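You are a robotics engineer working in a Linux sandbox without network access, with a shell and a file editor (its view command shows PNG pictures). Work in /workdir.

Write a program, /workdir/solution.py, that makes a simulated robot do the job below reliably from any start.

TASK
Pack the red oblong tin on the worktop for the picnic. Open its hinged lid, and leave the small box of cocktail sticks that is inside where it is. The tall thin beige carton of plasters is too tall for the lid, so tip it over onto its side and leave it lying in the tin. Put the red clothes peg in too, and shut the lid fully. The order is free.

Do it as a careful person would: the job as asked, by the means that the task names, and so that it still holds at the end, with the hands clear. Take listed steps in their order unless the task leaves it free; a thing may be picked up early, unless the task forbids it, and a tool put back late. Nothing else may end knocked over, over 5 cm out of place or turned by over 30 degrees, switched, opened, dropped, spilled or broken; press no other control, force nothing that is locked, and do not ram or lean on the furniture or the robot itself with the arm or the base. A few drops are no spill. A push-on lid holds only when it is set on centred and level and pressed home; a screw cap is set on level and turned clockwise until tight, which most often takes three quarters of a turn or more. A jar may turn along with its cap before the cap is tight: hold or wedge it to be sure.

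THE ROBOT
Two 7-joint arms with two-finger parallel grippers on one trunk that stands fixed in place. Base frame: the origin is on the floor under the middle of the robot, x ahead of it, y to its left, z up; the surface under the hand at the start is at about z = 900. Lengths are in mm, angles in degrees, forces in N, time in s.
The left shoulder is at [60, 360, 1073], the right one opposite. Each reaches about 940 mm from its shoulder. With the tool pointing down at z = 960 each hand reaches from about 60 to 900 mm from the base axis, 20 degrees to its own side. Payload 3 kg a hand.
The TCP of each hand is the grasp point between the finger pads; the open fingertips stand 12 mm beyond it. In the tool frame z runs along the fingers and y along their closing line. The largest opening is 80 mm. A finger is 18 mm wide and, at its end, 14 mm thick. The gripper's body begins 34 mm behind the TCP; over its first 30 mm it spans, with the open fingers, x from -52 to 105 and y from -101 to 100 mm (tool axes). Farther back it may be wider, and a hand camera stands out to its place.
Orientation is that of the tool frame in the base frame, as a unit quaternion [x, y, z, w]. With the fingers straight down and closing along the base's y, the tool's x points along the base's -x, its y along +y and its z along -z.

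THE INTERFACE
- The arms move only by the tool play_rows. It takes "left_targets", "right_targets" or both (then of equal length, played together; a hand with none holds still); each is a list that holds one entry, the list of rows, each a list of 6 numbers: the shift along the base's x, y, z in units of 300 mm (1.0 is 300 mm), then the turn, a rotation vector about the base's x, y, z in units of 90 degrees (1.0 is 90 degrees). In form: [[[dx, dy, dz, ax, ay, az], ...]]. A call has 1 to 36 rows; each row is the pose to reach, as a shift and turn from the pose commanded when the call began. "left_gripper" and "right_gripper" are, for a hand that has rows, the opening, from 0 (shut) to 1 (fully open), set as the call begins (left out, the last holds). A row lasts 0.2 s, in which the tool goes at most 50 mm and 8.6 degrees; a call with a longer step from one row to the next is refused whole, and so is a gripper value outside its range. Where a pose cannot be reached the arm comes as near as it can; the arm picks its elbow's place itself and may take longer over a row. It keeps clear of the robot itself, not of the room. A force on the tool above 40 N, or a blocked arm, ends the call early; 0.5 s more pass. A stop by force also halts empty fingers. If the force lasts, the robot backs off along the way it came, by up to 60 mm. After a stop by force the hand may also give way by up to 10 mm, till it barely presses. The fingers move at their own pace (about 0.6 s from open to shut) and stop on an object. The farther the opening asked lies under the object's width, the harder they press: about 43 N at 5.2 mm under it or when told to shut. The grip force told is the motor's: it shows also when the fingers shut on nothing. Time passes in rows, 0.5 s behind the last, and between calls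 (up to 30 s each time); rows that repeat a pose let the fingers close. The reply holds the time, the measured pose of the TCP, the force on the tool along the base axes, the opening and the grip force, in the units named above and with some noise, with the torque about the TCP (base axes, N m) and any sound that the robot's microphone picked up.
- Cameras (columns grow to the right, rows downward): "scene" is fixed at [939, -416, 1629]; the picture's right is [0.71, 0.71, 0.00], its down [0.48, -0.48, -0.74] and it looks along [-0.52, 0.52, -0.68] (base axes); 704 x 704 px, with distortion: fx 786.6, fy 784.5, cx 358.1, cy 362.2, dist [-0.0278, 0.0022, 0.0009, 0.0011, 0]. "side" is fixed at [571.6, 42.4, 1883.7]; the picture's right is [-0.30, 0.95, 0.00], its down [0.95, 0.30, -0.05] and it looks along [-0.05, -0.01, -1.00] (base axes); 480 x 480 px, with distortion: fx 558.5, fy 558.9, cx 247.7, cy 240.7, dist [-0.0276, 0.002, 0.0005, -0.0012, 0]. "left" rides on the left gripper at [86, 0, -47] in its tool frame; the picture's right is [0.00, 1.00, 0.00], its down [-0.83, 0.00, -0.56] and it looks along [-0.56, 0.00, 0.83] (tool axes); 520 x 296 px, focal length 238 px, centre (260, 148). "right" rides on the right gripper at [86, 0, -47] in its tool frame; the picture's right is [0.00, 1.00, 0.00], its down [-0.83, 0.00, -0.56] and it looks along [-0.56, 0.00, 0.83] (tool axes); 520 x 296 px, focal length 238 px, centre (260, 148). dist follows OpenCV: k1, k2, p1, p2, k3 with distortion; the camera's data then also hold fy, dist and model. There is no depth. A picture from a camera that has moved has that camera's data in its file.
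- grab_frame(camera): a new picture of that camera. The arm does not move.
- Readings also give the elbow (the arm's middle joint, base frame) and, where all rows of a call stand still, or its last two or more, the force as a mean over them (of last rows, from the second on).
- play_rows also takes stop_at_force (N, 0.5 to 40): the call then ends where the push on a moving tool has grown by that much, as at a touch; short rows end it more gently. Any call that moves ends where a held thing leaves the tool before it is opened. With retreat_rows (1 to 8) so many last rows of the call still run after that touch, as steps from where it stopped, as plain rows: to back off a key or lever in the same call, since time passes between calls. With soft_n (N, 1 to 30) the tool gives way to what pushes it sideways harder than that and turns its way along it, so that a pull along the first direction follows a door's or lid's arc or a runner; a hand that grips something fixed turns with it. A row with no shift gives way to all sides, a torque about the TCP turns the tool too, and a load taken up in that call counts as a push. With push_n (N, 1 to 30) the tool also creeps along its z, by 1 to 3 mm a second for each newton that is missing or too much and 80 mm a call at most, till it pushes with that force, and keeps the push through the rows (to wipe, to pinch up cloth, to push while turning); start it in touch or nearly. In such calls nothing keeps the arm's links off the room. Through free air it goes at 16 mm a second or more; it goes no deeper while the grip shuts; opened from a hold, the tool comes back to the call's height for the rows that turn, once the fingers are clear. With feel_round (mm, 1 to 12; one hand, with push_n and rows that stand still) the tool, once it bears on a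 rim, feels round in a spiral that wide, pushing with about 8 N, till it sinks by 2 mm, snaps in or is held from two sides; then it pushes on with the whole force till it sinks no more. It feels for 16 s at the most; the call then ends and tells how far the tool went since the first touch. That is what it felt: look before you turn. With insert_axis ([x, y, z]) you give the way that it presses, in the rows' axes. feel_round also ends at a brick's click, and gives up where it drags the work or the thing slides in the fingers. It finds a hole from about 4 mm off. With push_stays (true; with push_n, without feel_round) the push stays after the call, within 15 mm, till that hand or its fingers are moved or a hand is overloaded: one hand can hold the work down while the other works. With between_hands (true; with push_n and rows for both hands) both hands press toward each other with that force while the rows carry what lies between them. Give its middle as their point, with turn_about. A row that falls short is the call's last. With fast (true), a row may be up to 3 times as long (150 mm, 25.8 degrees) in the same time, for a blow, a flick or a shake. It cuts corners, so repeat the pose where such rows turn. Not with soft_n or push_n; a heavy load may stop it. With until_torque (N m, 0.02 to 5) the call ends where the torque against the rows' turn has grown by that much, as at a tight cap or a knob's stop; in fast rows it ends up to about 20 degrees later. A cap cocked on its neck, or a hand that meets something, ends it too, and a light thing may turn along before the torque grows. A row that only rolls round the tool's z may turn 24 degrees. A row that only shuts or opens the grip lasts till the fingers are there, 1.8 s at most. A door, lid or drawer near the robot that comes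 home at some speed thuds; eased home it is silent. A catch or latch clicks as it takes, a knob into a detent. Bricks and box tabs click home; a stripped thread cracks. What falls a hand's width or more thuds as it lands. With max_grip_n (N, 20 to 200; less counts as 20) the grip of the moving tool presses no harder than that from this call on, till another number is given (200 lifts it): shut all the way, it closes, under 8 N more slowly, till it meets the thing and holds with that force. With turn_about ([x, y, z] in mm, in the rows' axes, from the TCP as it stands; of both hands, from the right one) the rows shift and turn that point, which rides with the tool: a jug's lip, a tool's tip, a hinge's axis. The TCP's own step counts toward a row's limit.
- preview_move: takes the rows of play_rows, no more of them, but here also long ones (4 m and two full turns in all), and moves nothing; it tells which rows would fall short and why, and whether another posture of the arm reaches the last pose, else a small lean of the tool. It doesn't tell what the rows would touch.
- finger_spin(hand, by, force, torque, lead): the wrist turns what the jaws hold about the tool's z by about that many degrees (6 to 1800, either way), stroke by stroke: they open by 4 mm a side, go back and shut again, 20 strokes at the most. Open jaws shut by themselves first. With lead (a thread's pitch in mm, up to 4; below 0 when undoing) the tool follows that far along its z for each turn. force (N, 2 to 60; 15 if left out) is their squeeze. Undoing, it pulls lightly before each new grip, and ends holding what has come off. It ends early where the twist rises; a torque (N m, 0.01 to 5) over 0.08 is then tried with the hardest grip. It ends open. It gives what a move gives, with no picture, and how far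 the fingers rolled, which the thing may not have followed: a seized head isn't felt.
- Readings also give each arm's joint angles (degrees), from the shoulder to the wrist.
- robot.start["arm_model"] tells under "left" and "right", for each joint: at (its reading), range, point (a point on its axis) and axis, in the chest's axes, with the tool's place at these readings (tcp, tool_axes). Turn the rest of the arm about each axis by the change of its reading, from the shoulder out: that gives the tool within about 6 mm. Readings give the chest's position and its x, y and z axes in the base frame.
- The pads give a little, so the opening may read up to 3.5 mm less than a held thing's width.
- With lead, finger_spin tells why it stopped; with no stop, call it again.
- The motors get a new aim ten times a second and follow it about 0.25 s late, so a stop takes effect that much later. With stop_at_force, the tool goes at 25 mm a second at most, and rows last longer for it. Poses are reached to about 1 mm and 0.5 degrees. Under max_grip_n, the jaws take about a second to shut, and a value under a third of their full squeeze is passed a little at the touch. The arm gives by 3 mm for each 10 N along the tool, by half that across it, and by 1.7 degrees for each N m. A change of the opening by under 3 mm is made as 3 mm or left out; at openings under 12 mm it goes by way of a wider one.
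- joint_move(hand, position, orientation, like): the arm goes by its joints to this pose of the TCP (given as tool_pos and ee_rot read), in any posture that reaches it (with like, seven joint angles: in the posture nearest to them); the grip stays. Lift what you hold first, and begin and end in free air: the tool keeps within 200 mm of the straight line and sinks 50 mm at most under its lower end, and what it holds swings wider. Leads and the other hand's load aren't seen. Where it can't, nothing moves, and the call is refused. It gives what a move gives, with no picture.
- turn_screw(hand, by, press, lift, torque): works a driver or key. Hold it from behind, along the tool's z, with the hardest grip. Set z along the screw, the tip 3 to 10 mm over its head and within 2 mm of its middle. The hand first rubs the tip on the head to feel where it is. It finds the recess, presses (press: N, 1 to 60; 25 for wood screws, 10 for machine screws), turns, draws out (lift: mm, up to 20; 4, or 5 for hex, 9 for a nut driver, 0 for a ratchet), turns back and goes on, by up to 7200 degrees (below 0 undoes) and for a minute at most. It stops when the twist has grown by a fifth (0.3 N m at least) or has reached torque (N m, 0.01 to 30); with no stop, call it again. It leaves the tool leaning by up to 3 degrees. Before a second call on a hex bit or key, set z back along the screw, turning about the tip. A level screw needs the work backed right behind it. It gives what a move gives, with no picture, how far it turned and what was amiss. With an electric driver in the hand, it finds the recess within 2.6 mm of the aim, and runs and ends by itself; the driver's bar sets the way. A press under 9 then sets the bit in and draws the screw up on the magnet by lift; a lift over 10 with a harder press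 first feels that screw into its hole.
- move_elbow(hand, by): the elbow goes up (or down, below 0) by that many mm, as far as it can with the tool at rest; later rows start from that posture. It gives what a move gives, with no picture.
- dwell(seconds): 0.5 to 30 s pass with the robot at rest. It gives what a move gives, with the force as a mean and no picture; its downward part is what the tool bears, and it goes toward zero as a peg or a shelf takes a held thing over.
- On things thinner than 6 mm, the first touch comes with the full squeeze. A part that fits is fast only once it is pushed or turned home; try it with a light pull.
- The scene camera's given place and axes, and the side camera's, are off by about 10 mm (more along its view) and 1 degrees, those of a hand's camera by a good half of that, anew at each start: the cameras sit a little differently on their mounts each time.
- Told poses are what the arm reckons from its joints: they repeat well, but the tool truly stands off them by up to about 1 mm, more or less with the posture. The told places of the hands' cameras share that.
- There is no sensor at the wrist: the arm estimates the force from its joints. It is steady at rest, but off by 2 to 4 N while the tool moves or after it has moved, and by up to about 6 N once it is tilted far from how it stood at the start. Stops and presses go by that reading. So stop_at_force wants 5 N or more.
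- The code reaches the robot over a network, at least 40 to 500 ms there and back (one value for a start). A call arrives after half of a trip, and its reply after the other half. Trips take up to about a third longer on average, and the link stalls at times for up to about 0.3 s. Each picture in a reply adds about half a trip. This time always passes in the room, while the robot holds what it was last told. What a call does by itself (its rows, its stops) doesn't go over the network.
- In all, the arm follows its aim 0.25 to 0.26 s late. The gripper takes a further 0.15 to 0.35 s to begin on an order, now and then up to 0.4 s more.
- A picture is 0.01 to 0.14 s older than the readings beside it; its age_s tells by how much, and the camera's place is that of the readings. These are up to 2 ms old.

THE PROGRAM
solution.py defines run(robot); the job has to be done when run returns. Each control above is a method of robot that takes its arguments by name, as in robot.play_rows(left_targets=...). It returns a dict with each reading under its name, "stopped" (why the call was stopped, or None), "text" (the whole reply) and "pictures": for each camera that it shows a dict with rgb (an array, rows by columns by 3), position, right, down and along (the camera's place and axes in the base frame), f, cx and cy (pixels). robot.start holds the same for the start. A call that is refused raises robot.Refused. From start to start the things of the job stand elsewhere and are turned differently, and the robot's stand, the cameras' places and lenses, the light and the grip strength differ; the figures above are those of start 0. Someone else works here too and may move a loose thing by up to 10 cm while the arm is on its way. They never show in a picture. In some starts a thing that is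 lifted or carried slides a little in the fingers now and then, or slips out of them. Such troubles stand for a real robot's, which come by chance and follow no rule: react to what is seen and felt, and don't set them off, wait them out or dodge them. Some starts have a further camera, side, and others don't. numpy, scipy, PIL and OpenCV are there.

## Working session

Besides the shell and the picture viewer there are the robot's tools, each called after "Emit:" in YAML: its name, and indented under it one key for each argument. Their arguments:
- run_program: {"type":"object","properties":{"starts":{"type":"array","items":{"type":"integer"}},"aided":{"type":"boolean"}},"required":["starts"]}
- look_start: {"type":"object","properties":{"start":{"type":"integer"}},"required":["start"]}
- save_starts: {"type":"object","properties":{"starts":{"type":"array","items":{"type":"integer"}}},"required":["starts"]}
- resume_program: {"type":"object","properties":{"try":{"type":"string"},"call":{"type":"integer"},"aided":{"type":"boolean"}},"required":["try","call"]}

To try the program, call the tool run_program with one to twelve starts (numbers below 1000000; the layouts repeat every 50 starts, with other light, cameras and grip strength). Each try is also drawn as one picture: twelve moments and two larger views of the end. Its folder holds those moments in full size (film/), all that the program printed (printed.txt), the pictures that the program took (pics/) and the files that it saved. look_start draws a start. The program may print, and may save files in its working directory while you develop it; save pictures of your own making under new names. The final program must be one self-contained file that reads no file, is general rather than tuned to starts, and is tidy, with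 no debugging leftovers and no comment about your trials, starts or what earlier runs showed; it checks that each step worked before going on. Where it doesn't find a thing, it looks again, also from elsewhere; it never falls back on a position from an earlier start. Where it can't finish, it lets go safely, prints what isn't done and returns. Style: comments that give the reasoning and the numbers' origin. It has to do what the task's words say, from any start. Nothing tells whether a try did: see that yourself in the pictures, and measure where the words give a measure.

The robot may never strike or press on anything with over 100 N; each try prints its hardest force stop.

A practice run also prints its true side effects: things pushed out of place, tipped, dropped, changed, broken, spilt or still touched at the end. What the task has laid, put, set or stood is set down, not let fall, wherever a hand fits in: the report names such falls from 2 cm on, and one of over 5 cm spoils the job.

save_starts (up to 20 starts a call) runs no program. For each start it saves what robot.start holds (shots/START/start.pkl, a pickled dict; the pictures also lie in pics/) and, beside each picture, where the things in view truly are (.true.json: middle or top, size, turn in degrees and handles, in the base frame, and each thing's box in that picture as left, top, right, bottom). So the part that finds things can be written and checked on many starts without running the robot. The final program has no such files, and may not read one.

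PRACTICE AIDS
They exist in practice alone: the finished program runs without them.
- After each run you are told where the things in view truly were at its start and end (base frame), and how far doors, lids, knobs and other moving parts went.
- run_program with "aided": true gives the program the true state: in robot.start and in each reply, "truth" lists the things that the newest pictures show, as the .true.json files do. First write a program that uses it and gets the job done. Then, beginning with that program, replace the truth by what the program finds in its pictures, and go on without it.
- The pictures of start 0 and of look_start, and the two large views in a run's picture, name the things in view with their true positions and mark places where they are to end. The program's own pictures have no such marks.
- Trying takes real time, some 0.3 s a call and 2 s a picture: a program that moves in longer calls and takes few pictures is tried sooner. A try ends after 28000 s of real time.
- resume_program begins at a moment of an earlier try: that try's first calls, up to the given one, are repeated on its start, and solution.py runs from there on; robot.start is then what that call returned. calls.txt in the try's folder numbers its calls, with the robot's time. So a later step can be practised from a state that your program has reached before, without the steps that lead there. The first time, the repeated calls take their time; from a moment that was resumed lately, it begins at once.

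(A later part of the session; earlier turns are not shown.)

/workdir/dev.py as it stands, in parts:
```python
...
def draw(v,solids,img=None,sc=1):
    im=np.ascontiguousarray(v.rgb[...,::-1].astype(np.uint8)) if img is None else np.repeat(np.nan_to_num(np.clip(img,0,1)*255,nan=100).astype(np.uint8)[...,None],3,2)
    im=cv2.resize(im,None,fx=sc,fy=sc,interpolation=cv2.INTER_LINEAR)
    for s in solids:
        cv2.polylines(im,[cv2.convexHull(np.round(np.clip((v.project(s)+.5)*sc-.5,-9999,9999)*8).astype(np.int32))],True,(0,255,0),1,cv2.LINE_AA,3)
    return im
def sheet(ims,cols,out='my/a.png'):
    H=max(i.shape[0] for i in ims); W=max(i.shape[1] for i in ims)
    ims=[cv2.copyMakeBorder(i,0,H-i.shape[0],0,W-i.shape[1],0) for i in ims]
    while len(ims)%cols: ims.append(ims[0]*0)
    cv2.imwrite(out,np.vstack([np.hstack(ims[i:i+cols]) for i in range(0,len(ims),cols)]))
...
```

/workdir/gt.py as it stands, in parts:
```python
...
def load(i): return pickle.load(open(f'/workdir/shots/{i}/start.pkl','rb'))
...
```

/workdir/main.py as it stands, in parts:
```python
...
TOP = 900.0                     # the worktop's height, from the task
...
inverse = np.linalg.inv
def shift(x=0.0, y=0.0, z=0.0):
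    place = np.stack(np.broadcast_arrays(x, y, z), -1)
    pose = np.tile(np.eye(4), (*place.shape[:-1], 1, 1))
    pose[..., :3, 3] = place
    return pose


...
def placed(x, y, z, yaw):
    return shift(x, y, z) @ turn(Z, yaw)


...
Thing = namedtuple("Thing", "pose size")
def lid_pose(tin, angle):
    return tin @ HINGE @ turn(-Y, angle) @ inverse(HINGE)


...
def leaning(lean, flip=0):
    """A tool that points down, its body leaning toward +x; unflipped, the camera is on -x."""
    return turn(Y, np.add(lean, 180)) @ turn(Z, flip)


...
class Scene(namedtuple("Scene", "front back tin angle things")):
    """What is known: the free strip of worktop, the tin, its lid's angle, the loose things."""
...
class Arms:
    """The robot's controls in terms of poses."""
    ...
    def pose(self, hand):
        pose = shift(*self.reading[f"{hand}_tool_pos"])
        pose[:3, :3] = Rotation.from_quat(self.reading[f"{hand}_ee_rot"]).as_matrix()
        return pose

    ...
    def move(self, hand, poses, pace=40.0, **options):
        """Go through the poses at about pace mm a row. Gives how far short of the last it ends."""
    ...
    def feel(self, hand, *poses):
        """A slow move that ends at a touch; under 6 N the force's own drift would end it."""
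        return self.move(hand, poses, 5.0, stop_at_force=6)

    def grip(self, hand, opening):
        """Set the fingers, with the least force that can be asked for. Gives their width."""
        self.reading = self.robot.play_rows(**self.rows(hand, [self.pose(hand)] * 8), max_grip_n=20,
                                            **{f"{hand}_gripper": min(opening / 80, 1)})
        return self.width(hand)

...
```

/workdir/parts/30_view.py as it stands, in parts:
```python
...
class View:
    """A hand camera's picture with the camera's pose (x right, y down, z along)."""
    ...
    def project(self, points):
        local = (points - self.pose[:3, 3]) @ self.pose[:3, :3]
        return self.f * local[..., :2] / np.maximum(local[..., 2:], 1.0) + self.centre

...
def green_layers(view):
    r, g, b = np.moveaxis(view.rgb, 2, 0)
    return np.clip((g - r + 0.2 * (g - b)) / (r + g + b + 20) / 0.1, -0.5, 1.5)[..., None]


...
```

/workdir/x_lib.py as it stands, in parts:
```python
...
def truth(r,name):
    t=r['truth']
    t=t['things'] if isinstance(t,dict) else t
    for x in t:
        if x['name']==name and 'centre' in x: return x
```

View /workdir/runs/007_start5/film.png

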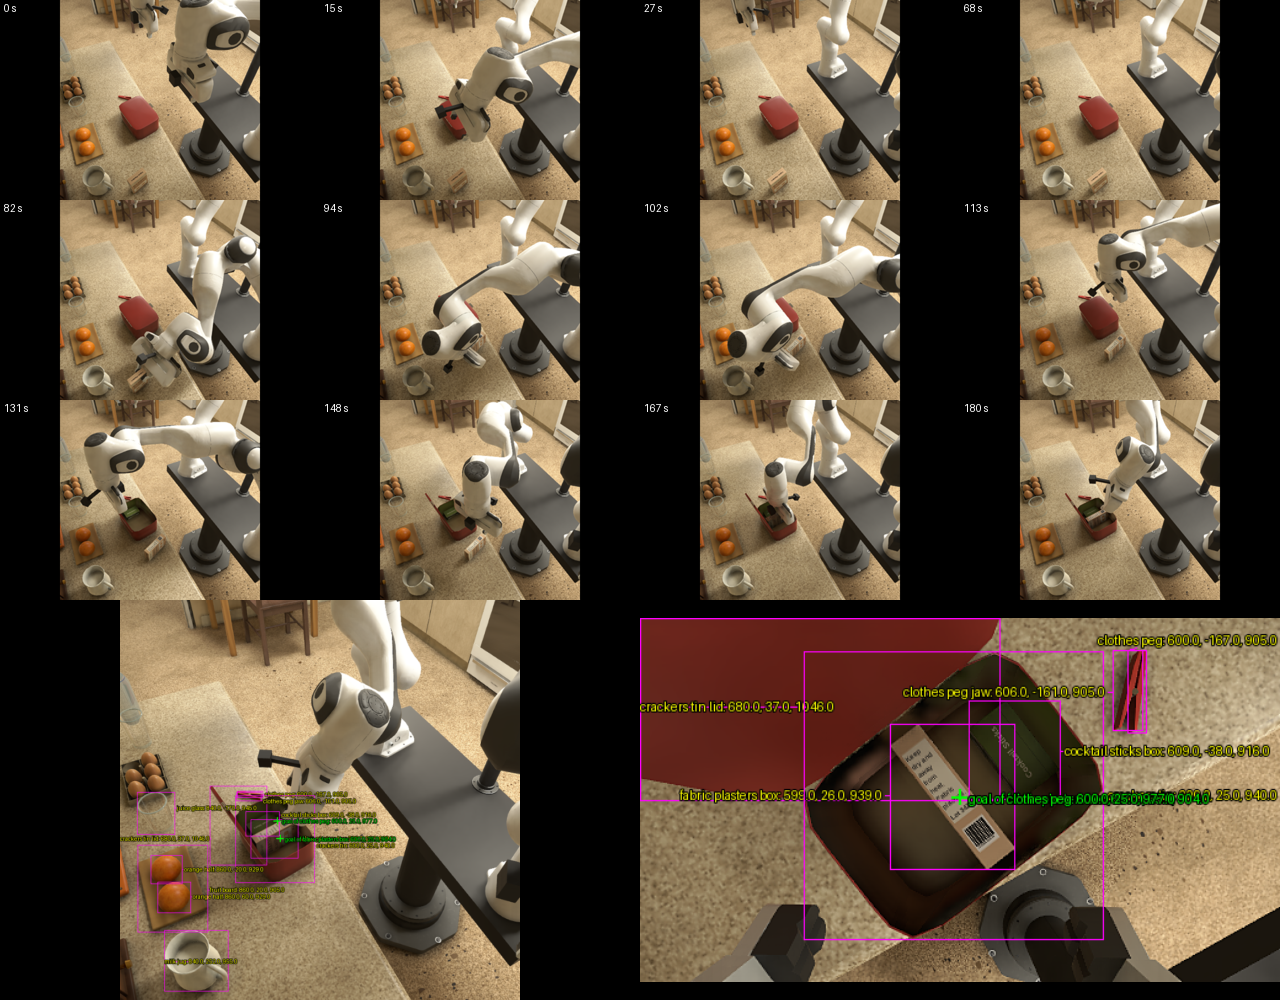

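```bash
cd /workdir && cat >> dev.py <<'EOF'
def load_run(name):
    L=pickle.load(open(f'/workdir/runs/{name}/log.pkl','rb')); V=[]
    for d in L['views']:
        v=View(d['hand'],d['picture'],d['width']); v.pose=v.told@L['mounts'][v.hand]; v.where=d['where']; v.call=d['call']
        s=d['scene']; v.scene=None if s is None else Scene(*s[:4],{n:Thing(*t) for n,t in s[4].items()})
        t=d['truth']; t=t['things'] if isinstance(t,dict) else (t or [])
        v.truth={}
        for x in t:
            if 'centre' in x: v.truth.setdefault(x['name'],x)
        V.append(v)
    return V,L['calls']
def bgr(v): return np.ascontiguousarray(v.rgb[...,::-1].astype(np.uint8))
EOF
python3 - <<'EOF'
from dev import *
V,C=load_run('007_start1')
for n,k,o in C[38:39]+C[68:73]:
    print(n,{a:b for a,b in o.items() if (a.startswith('left') or a not in ('text','truth')) and not a.startswith('right') and not a.startswith('chest')})
print([o['text'] for n,k,o in C if n=='preview_move'][0])
ims=[]
for r,ids in (('007_start1',(10,11,14,15)),('007_start4',(9,10)),('007_start5',(9,10,15,16)),('007_start7',(9,10))):
    V,C=load_run(r)
    for i in ids: ims.append(bgr(V[i]))
print(V[10].truth['fabric plasters box'])
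sheet(ims,3)
EOF
```

```text
play_rows {'stopped': "stopped in row 5 (left hand): the force on the tool changed by as much as was asked; the commanded pose now lies on the row's line, as far along as the tool got", 'time_s': 105.3, 'left_tool_pos': [647.2, 228.2, 958.4], 'left_ee_rot': [0.8, -0.33, 0.463, 0.191], 'left_contact_force': [0.5, -1.1, 3.2], 'left_wrist_torque': [0.43, 0.58, -0.31], 'left_width': 24.5, 'left_grip_force': 17.7, 'left_joint angles': [4.5, 11.4, 4.5, 129.7, 114.7, 33.4, 40.5], 'left_elbow': [202.0, 342.2, 1366.1], "left joints allow a turn about the tool's z of": [250.0, -80.0], 'stopped in row 5 (left hand)': "the force on the tool changed by as much as was asked; the commanded pose now lies on the row's line, as far along as the tool got"}
play_rows {'stopped': None, 'time_s': 163.0, 'left_tool_pos': [626.3, 16.2, 989.9], 'left_ee_rot': [-0.046, 0.984, 0.011, 0.172], 'left_contact_force': [0.9, 1.0, 1.2], 'left_wrist_torque': [0.07, 0.18, -0.19], 'left_width': 45.0, 'left_grip_force': 0.1, 'left_joint angles': [5.4, 20.8, 29.7, 110.2, -35.4, 40.8, 62.5], 'left_elbow': [235.0, 302.1, 1342.8], "left joints allow a turn about the tool's z of": [280.0, -60.0]}
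play_rows {'stopped': None, 'time_s': 166.0, 'left_tool_pos': [625.8, 16.0, 990.1], 'left_ee_rot': [-0.046, 0.984, 0.011, 0.172], 'left_contact_force': [1.1, 0.6, 0.8], 'left_mean force': [0.99, 0.74, 0.83], 'left_wrist_torque': [0.07, 0.19, -0.2], 'left_width': 27.9, 'left_grip_force': 8.6, 'left_joint angles': [5.4, 20.7, 29.7, 110.3, -35.4, 40.8, 62.5], 'left_elbow': [233.9, 302.0, 1343.1], "left joints allow a turn about the tool's z of": [280.0, -60.0]}
play_rows {'stopped': None, 'time_s': 172.1, 'left_tool_pos': [691.5, 22.4, 1105.7], 'left_ee_rot': [-0.046, 0.984, 0.006, 0.173], 'left_contact_force': [-0.4, 0.5, -1.3], 'left_wrist_torque': [0.0, 0.07, -0.11], 'left_width': 27.9, 'left_grip_force': 9.2, 'left_joint angles': [4.9, 22.9, 30.5, 90.4, -28.2, 56.2, 50.4], 'left_elbow': [244.0, 302.1, 1336.1], "left joints allow a turn about the tool's z of": [270.0, -70.0]}
play_rows {'stopped': None, 'time_s': 177.4, 'left_tool_pos': [802.0, 32.2, 1125.2], 'left_ee_rot': [-0.046, 0.983, 0.007, 0.175], 'left_contact_force': [-1.1, 0.8, 5.3], 'left_wrist_torque': [0.04, 0.04, -0.04], 'left_width': 27.9, 'left_grip_force': 8.3, 'left_joint angles': [12.7, 45.3, 25.6, 51.5, -30.8, 70.6, 40.5], 'left_elbow': [322.0, 264.0, 1242.0], "left joints allow a turn about the tool's z of": [250.0, -80.0]}
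play_rows {'stopped': None, 'time_s': 180.2, 'left_tool_pos': [802.0, 32.2, 1125.2], 'left_ee_rot': [-0.046, 0.984, 0.007, 0.174], 'left_contact_force': [-1.2, 0.9, 1.0], 'left_mean force': [-1.19, 0.9, 0.98], 'left_wrist_torque': [0.0, 0.05, -0.06], 'left_width': 45.0, 'left_grip_force': 0.1, 'left_joint angles': [12.8, 45.3, 25.6, 51.4, -30.8, 70.7, 40.5], 'left_elbow': [322.0, 264.0, 1242.0], "left joints allow a turn about the tool's z of": [250.0, -80.0]}
every row is in reach
{'name': 'fabric plasters box', 'centre': [683.0, 160.0, 958.0], 'size': [70.0, 25.0, 110.0], 'yaw': 102.0, 'tilt': 90, 'foot_top_z': [922.0, 993.0]}
```

View /workdir/my/a.png

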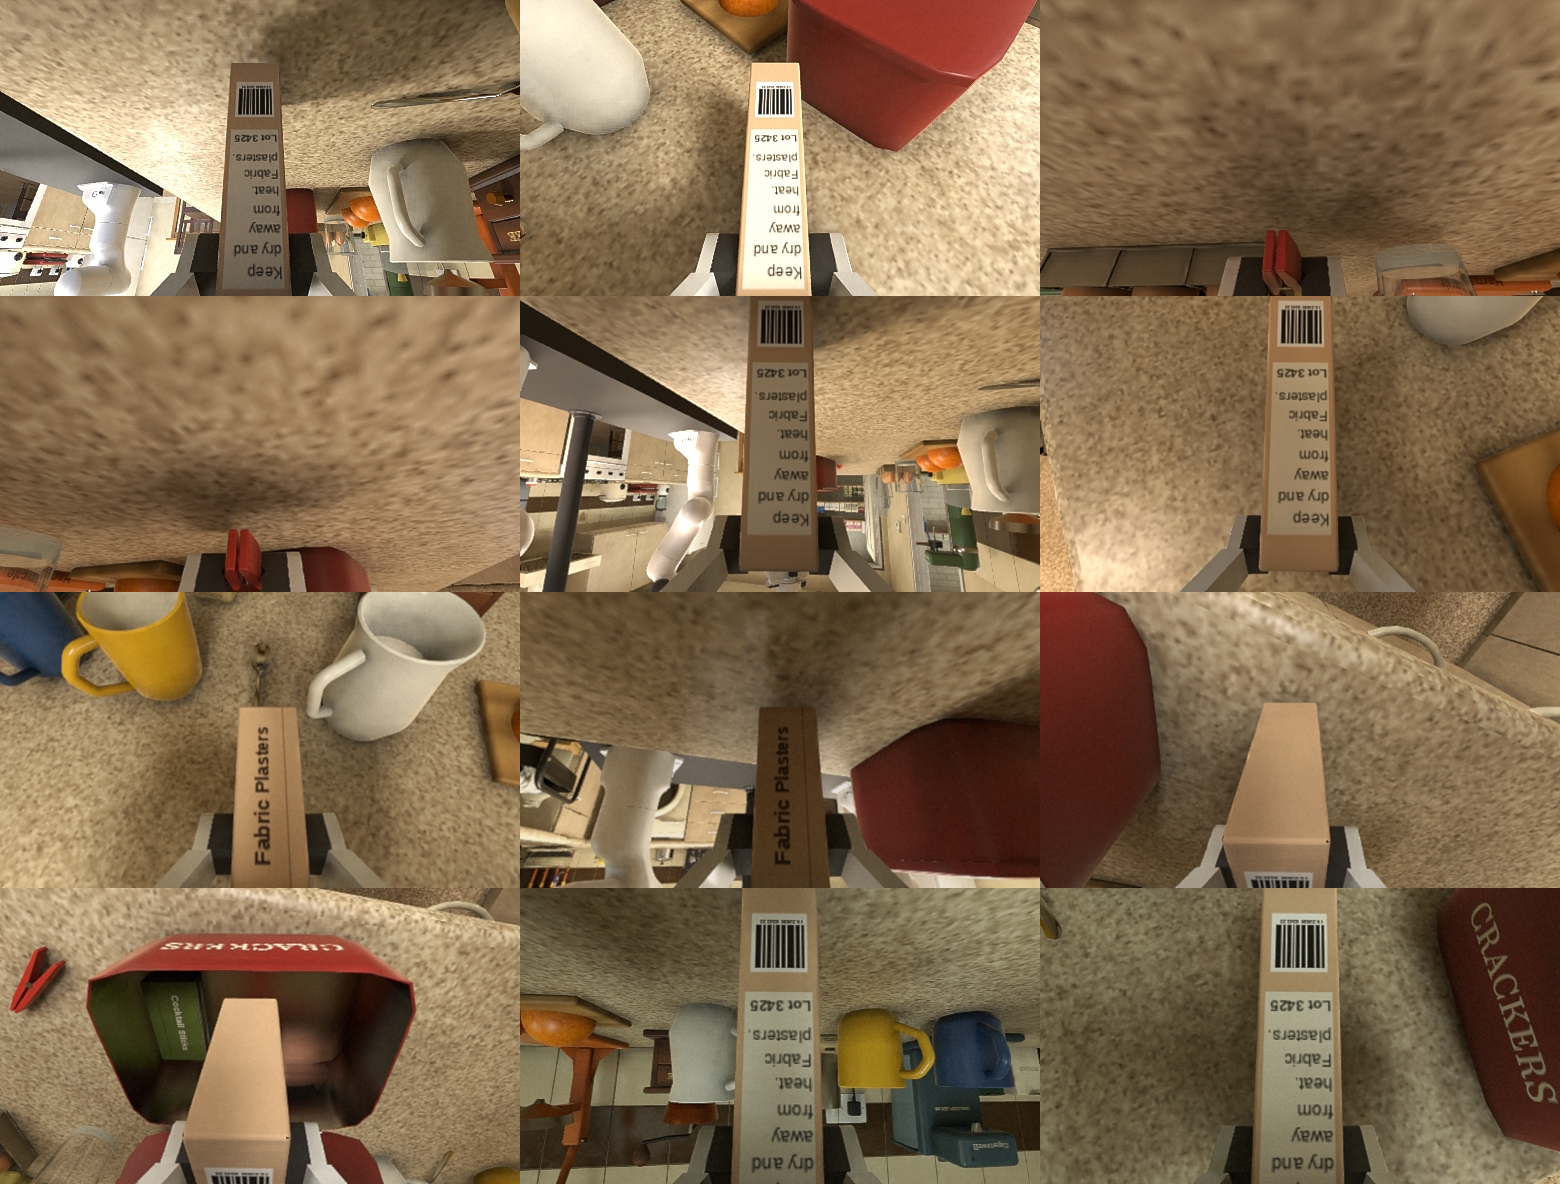

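```bash
cd /workdir && python3 - <<'EOF'
from dev import *
ims=[]
for r,ids in (('007_start1',(18,)),('007_start4',(13,)),('007_start5',(13,17))):
    V,C=load_run(r)
    for i in ids:
        v=V[i]; g=green_layers(v)[...,0]
        ims+= [bgr(v),draw(v,[],g/1.5+.33)]
        s=v.truth['cocktail sticks box']; p=v.project(np.array([s['centre']])+(0,0,12))[0].astype(int)
        print(s, np.median(v.rgb[p[1]-8:p[1]+8,p[0]-8:p[0]+8].reshape(-1,3),0), np.median(v.rgb.reshape(-1,3),0))
sheet([i[:,110:410] for i in ims],4)
EOF
```

```text
{'name': 'cocktail sticks box', 'centre': [731.0, -39.0, 916.0], 'size': [75.0, 40.0, 25.0], 'yaw': 5.0, 'tilt': 0, 'foot_top_z': [904.0, 929.0]} [60. 62. 29.] [133.  75.  52.]
{'name': 'cocktail sticks box', 'centre': [610.0, -170.0, 916.0], 'size': [75.0, 40.0, 25.0], 'yaw': 17.0, 'tilt': 0, 'foot_top_z': [904.0, 929.0]} [75. 79. 35.] [113.  47.  33.]
{'name': 'cocktail sticks box', 'centre': [609.0, -38.0, 916.0], 'size': [75.0, 40.0, 25.0], 'yaw': 8.0, 'tilt': 0, 'foot_top_z': [904.0, 929.0]} [36. 33.  9.] [126.  94.  67.]
{'name': 'cocktail sticks box', 'centre': [609.0, -38.0, 916.0], 'size': [75.0, 40.0, 25.0], 'yaw': 8.0, 'tilt': 0, 'foot_top_z': [904.0, 929.0]} [56. 58. 29.] [122.  94.  72.]
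```

View /workdir/my/a.png

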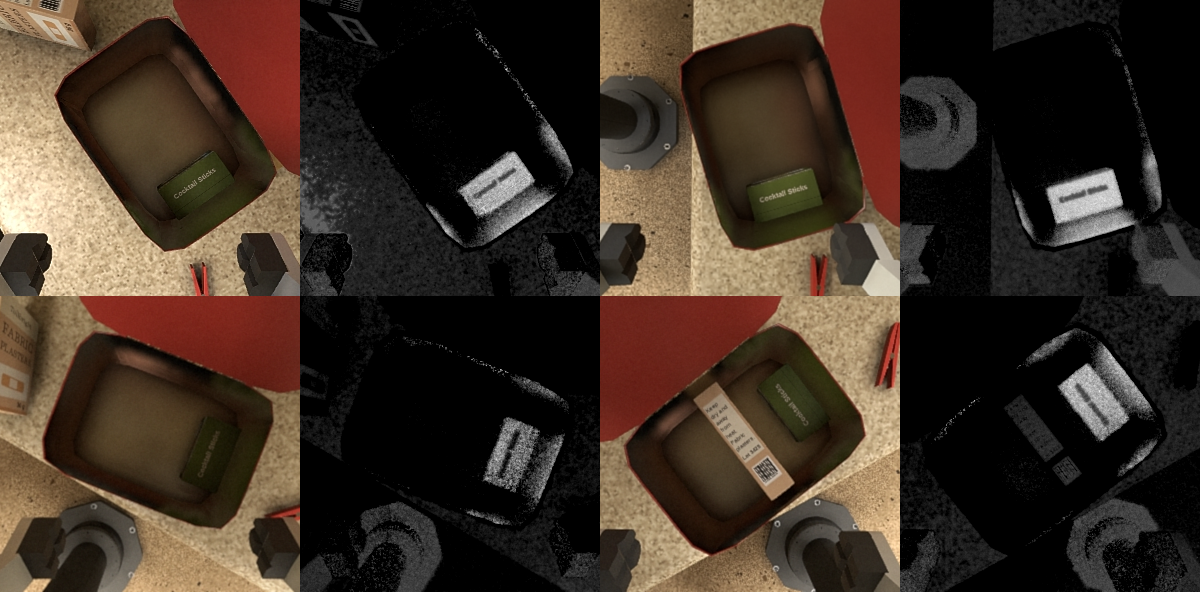

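```bash
cd /workdir && sed -n 44,53p runs/007_start4/calls.txt | cut -c1-150; cat main.py > solution.py; cat >> solution.py <<'EOF'
def note(*a): pass
def way2(tin, leans, flip, start, end, inward):
    angles = np.linspace(start, end, int(abs(end - start) / 3) + 2)
    r = np.interp(angles, *inward)
    grips = lid_pose(tin, angles) @ shift(r, 0, 84)
    tools = tin @ leaning(np.interp(angles, *leans), flip) @ shift(z=np.full(len(angles), -6))
    tools[:, :3, 3] += grips[:, :3, 3] - tin[:3, 3]
    return tools
def run(robot):
    A = Arms(robot); h = 'right'; f = open('log.txt', 'w')
    def truth():
        T = {x['name']: x for x in robot.grab_frame(camera='scene')['truth'] if 'centre' in x}
        t = T['crackers tin']; l = T['crackers tin lid']
        return placed(*t['centre'][:2], TOP, t['yaw'] - 90), l
    def ang(l):
        for v in l.values():
            if isinstance(v, dict) and 'now' in v: return v['now']
            if isinstance(v, list) and v and isinstance(v[0], dict) and 'now' in v[0]: return v[0]['now']
        return l['now']
    flat = ([0, 104], [-10, -10]); base = ([0, 104], [76.5, 73.5])
    for tag, pinch, leans, inward in (('light', 27.3, flat, base), ('lighter', 27.7, flat, base), ('turn', 25.8, ([0, 60, 104], [10, 10, -30]), base),
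                                      ('spiral', 26.5, flat, ([0, 55, 104], [76.5, 77, 70]))):
        for end in (104, 0):
            tin, l = truth(); a = ang(l)
            w = way2(tin, leans, 180, a, end, inward if end else base)
            A.move(h, [w[0] @ shift(z=-25)], 20, right_gripper=45 / 80); A.feel(h, w[0])
            wd = A.grip(h, pinch); gf = A.reading['right_grip_force']; out = []
            for part in np.array_split(w[1:], 3):
                A.move(h, part, 7.0, stop_at_force=12); t2, l2 = truth()
                out.append('%s a%.0f Fz%.0f' % ((inverse(tin) @ t2)[:2, 3].round(), ang(l2), A.reading['right_contact_force'][2]) + (' STOP' if A.reading['stopped'] else ''))
            A.grip(h, 45); A.feel(h, A.pose(h) @ shift(z=-25)); t2, l2 = truth()
            print(tag, end, wd, gf, out, ang(l2), file=f, flush=True)
EOF
```

```text
44 118.3 s play_rows
45 118.7 s grab_frame
46 122.6 s play_rows
47 125.8 s play_rows
48 132.9 s play_rows
49 138.4 s play_rows
50 141.6 s play_rows
51 143.6 s play_rows
52 147.8 s play_rows
53 148.2 s grab_frame
```

Emit:
resume_program:
  try: "007_start4"
  call: 45
  aided: true

```text
start 4: the program ran to its end; ended at 335 s after 106 calls; force stops 0; side effects: none; picture: runs/008_start4/film.png
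truly, at the start (base frame, mm): crackers tin lid middle [565.0, -116.0, 985.0], turned to -0.0 degrees (shut 0.0, open 105.0); fabric plasters box middle [634.0, 457.0, 955.0], turned 78.0 degrees; clothes peg middle [648.0, -279.0, 905.0], turned 87.0 degrees; crackers tin middle [566.0, -116.0, 940.0], turned -74.0 degrees; clothes peg jaw middle [656.0, -280.0, 905.0], turned to -0.0 degrees (shut 0.0, open 17.0); egg middle [824.0, -350.0, 931.0], turned 0.0 degrees
truly, at the end (base frame, mm): crackers tin lid middle [570.0, -111.0, 985.0], turned to -0.0 degrees (shut 0.0, open 105.0); fabric plasters box middle [686.0, 172.0, 935.0], turned 158.0 degrees; clothes peg middle [648.0, -279.0, 905.0], turned 87.0 degrees; crackers tin middle [571.0, -111.0, 940.0], turned -74.0 degrees; clothes peg jaw middle [656.0, -280.0, 905.0], turned to -0.0 degrees (shut 0.0, open 17.0); linen top drawer middle [710.0, -1.0, 770.0], slid to 0.0 (shut 0.0, open 380.0); juice glass middle [840.0, -170.0, 945.0], turned 0.0 degrees; egg middle [824.0, -298.0, 931.0], turned 0.0 degrees; orange half middle [860.0, -20.0, 929.0], turned 0.0 degrees; egg middle [824.0, -350.0, 931.0], turned 0.0 degrees; fruit board middle [860.0, 20.0, 905.0], turned 0.0 degrees; orange half middle [860.0, 60.0, 929.0], turned 0.0 degrees; egg middle [876.0, -298.0, 931.0], turned 0.0 degrees; egg tray middle [850.0, -350.0, 921.0], turned -90.0 degrees; egg middle [824.0, -402.0, 931.0], turned 0.0 degrees; egg middle [876.0, -350.0, 931.0], turned 0.0 degrees
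truly, parts that move: crackers tin lid turns from 0 (shut) to 105 (open) degrees: -0 at the start, -0 to 104.9 on the way, -0 at the end; clothes peg jaw turns from 0 (shut) to 17 (open) degrees: -0 at the start, -0 to -0 on the way, -0 at the end; coffee mill crank turns from 0 (shut) to 360 (open) degrees: 0 at the start, 0 to 0 on the way, 0 at the end; coffee mill drawer slides from 0 (shut) to 75 (open) mm: -0 at the start, -0 to -0 on the way, -0 at the end; egg boiler switch turns from 0 (shut) to 30 (open) degrees: -0 at the start, -0 to -0 on the way, -0 at the end; baking drawer slides from 0 (shut) to 380 (open) mm: 0 at the start, 0 to 0 on the way, 0 at the end; milk frother button slides from 0 (shut) to 3 (open) mm: -0 at the start, -0 to -0 on the way, -0 at the end; linen top drawer slides from 0 (shut) to 380 (open) mm: 0 at the start, 0 to 0 on the way, 0 at the end
```

```bash
cd /workdir && cat $(ls -d runs/008*)/log.txt
```

```text
light 104 28.0 3.3 ['[-2.  1.] a36 Fz-2', '[-2. -0.] a72 Fz-2', '[-8. -1.] a103 Fz-1'] 102.7
light 0 27.8 3.8 ['[3. 0.] a69 Fz-2', '[ 3. -1.] a32 Fz-2', '[ 5. -0.] a0 Fz0 STOP'] 0.1
lighter 104 28.0 2.8 ['[-1.  0.] a36 Fz-2', '[-2. -0.] a71 Fz-2', '[-8. -1.] a101 Fz-2'] 100.7
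lighter 0 27.8 2.9 ['[ 2. -1.] a66 Fz-0', '[3. 0.] a33 Fz-2', '[ 4. -0.] a1 Fz0 STOP'] 0.1
turn 104 27.8 9.4 ['[-1.  0.] a36 Fz-2', '[-1. -1.] a72 Fz-3', '[-4.  0.] a98 Fz4'] 98.3
turn 0 27.8 11.2 ['[ 7. -0.] a70 Fz-2', '[ 4. -0.] a34 Fz-3', '[ 3. -1.] a0 Fz2'] 0.1
spiral 104 27.8 6.3 ['[ 1. -0.] a37 Fz-3', '[ 2. -1.] a74 Fz-3', '[-3. -0.] a105 Fz2'] 104.9
spiral 0 27.8 7.0 ['[2. 0.] a70 Fz-0', '[3. 0.] a33 Fz-0', '[ 4. -0.] a1 Fz-1 STOP'] -0.0
```

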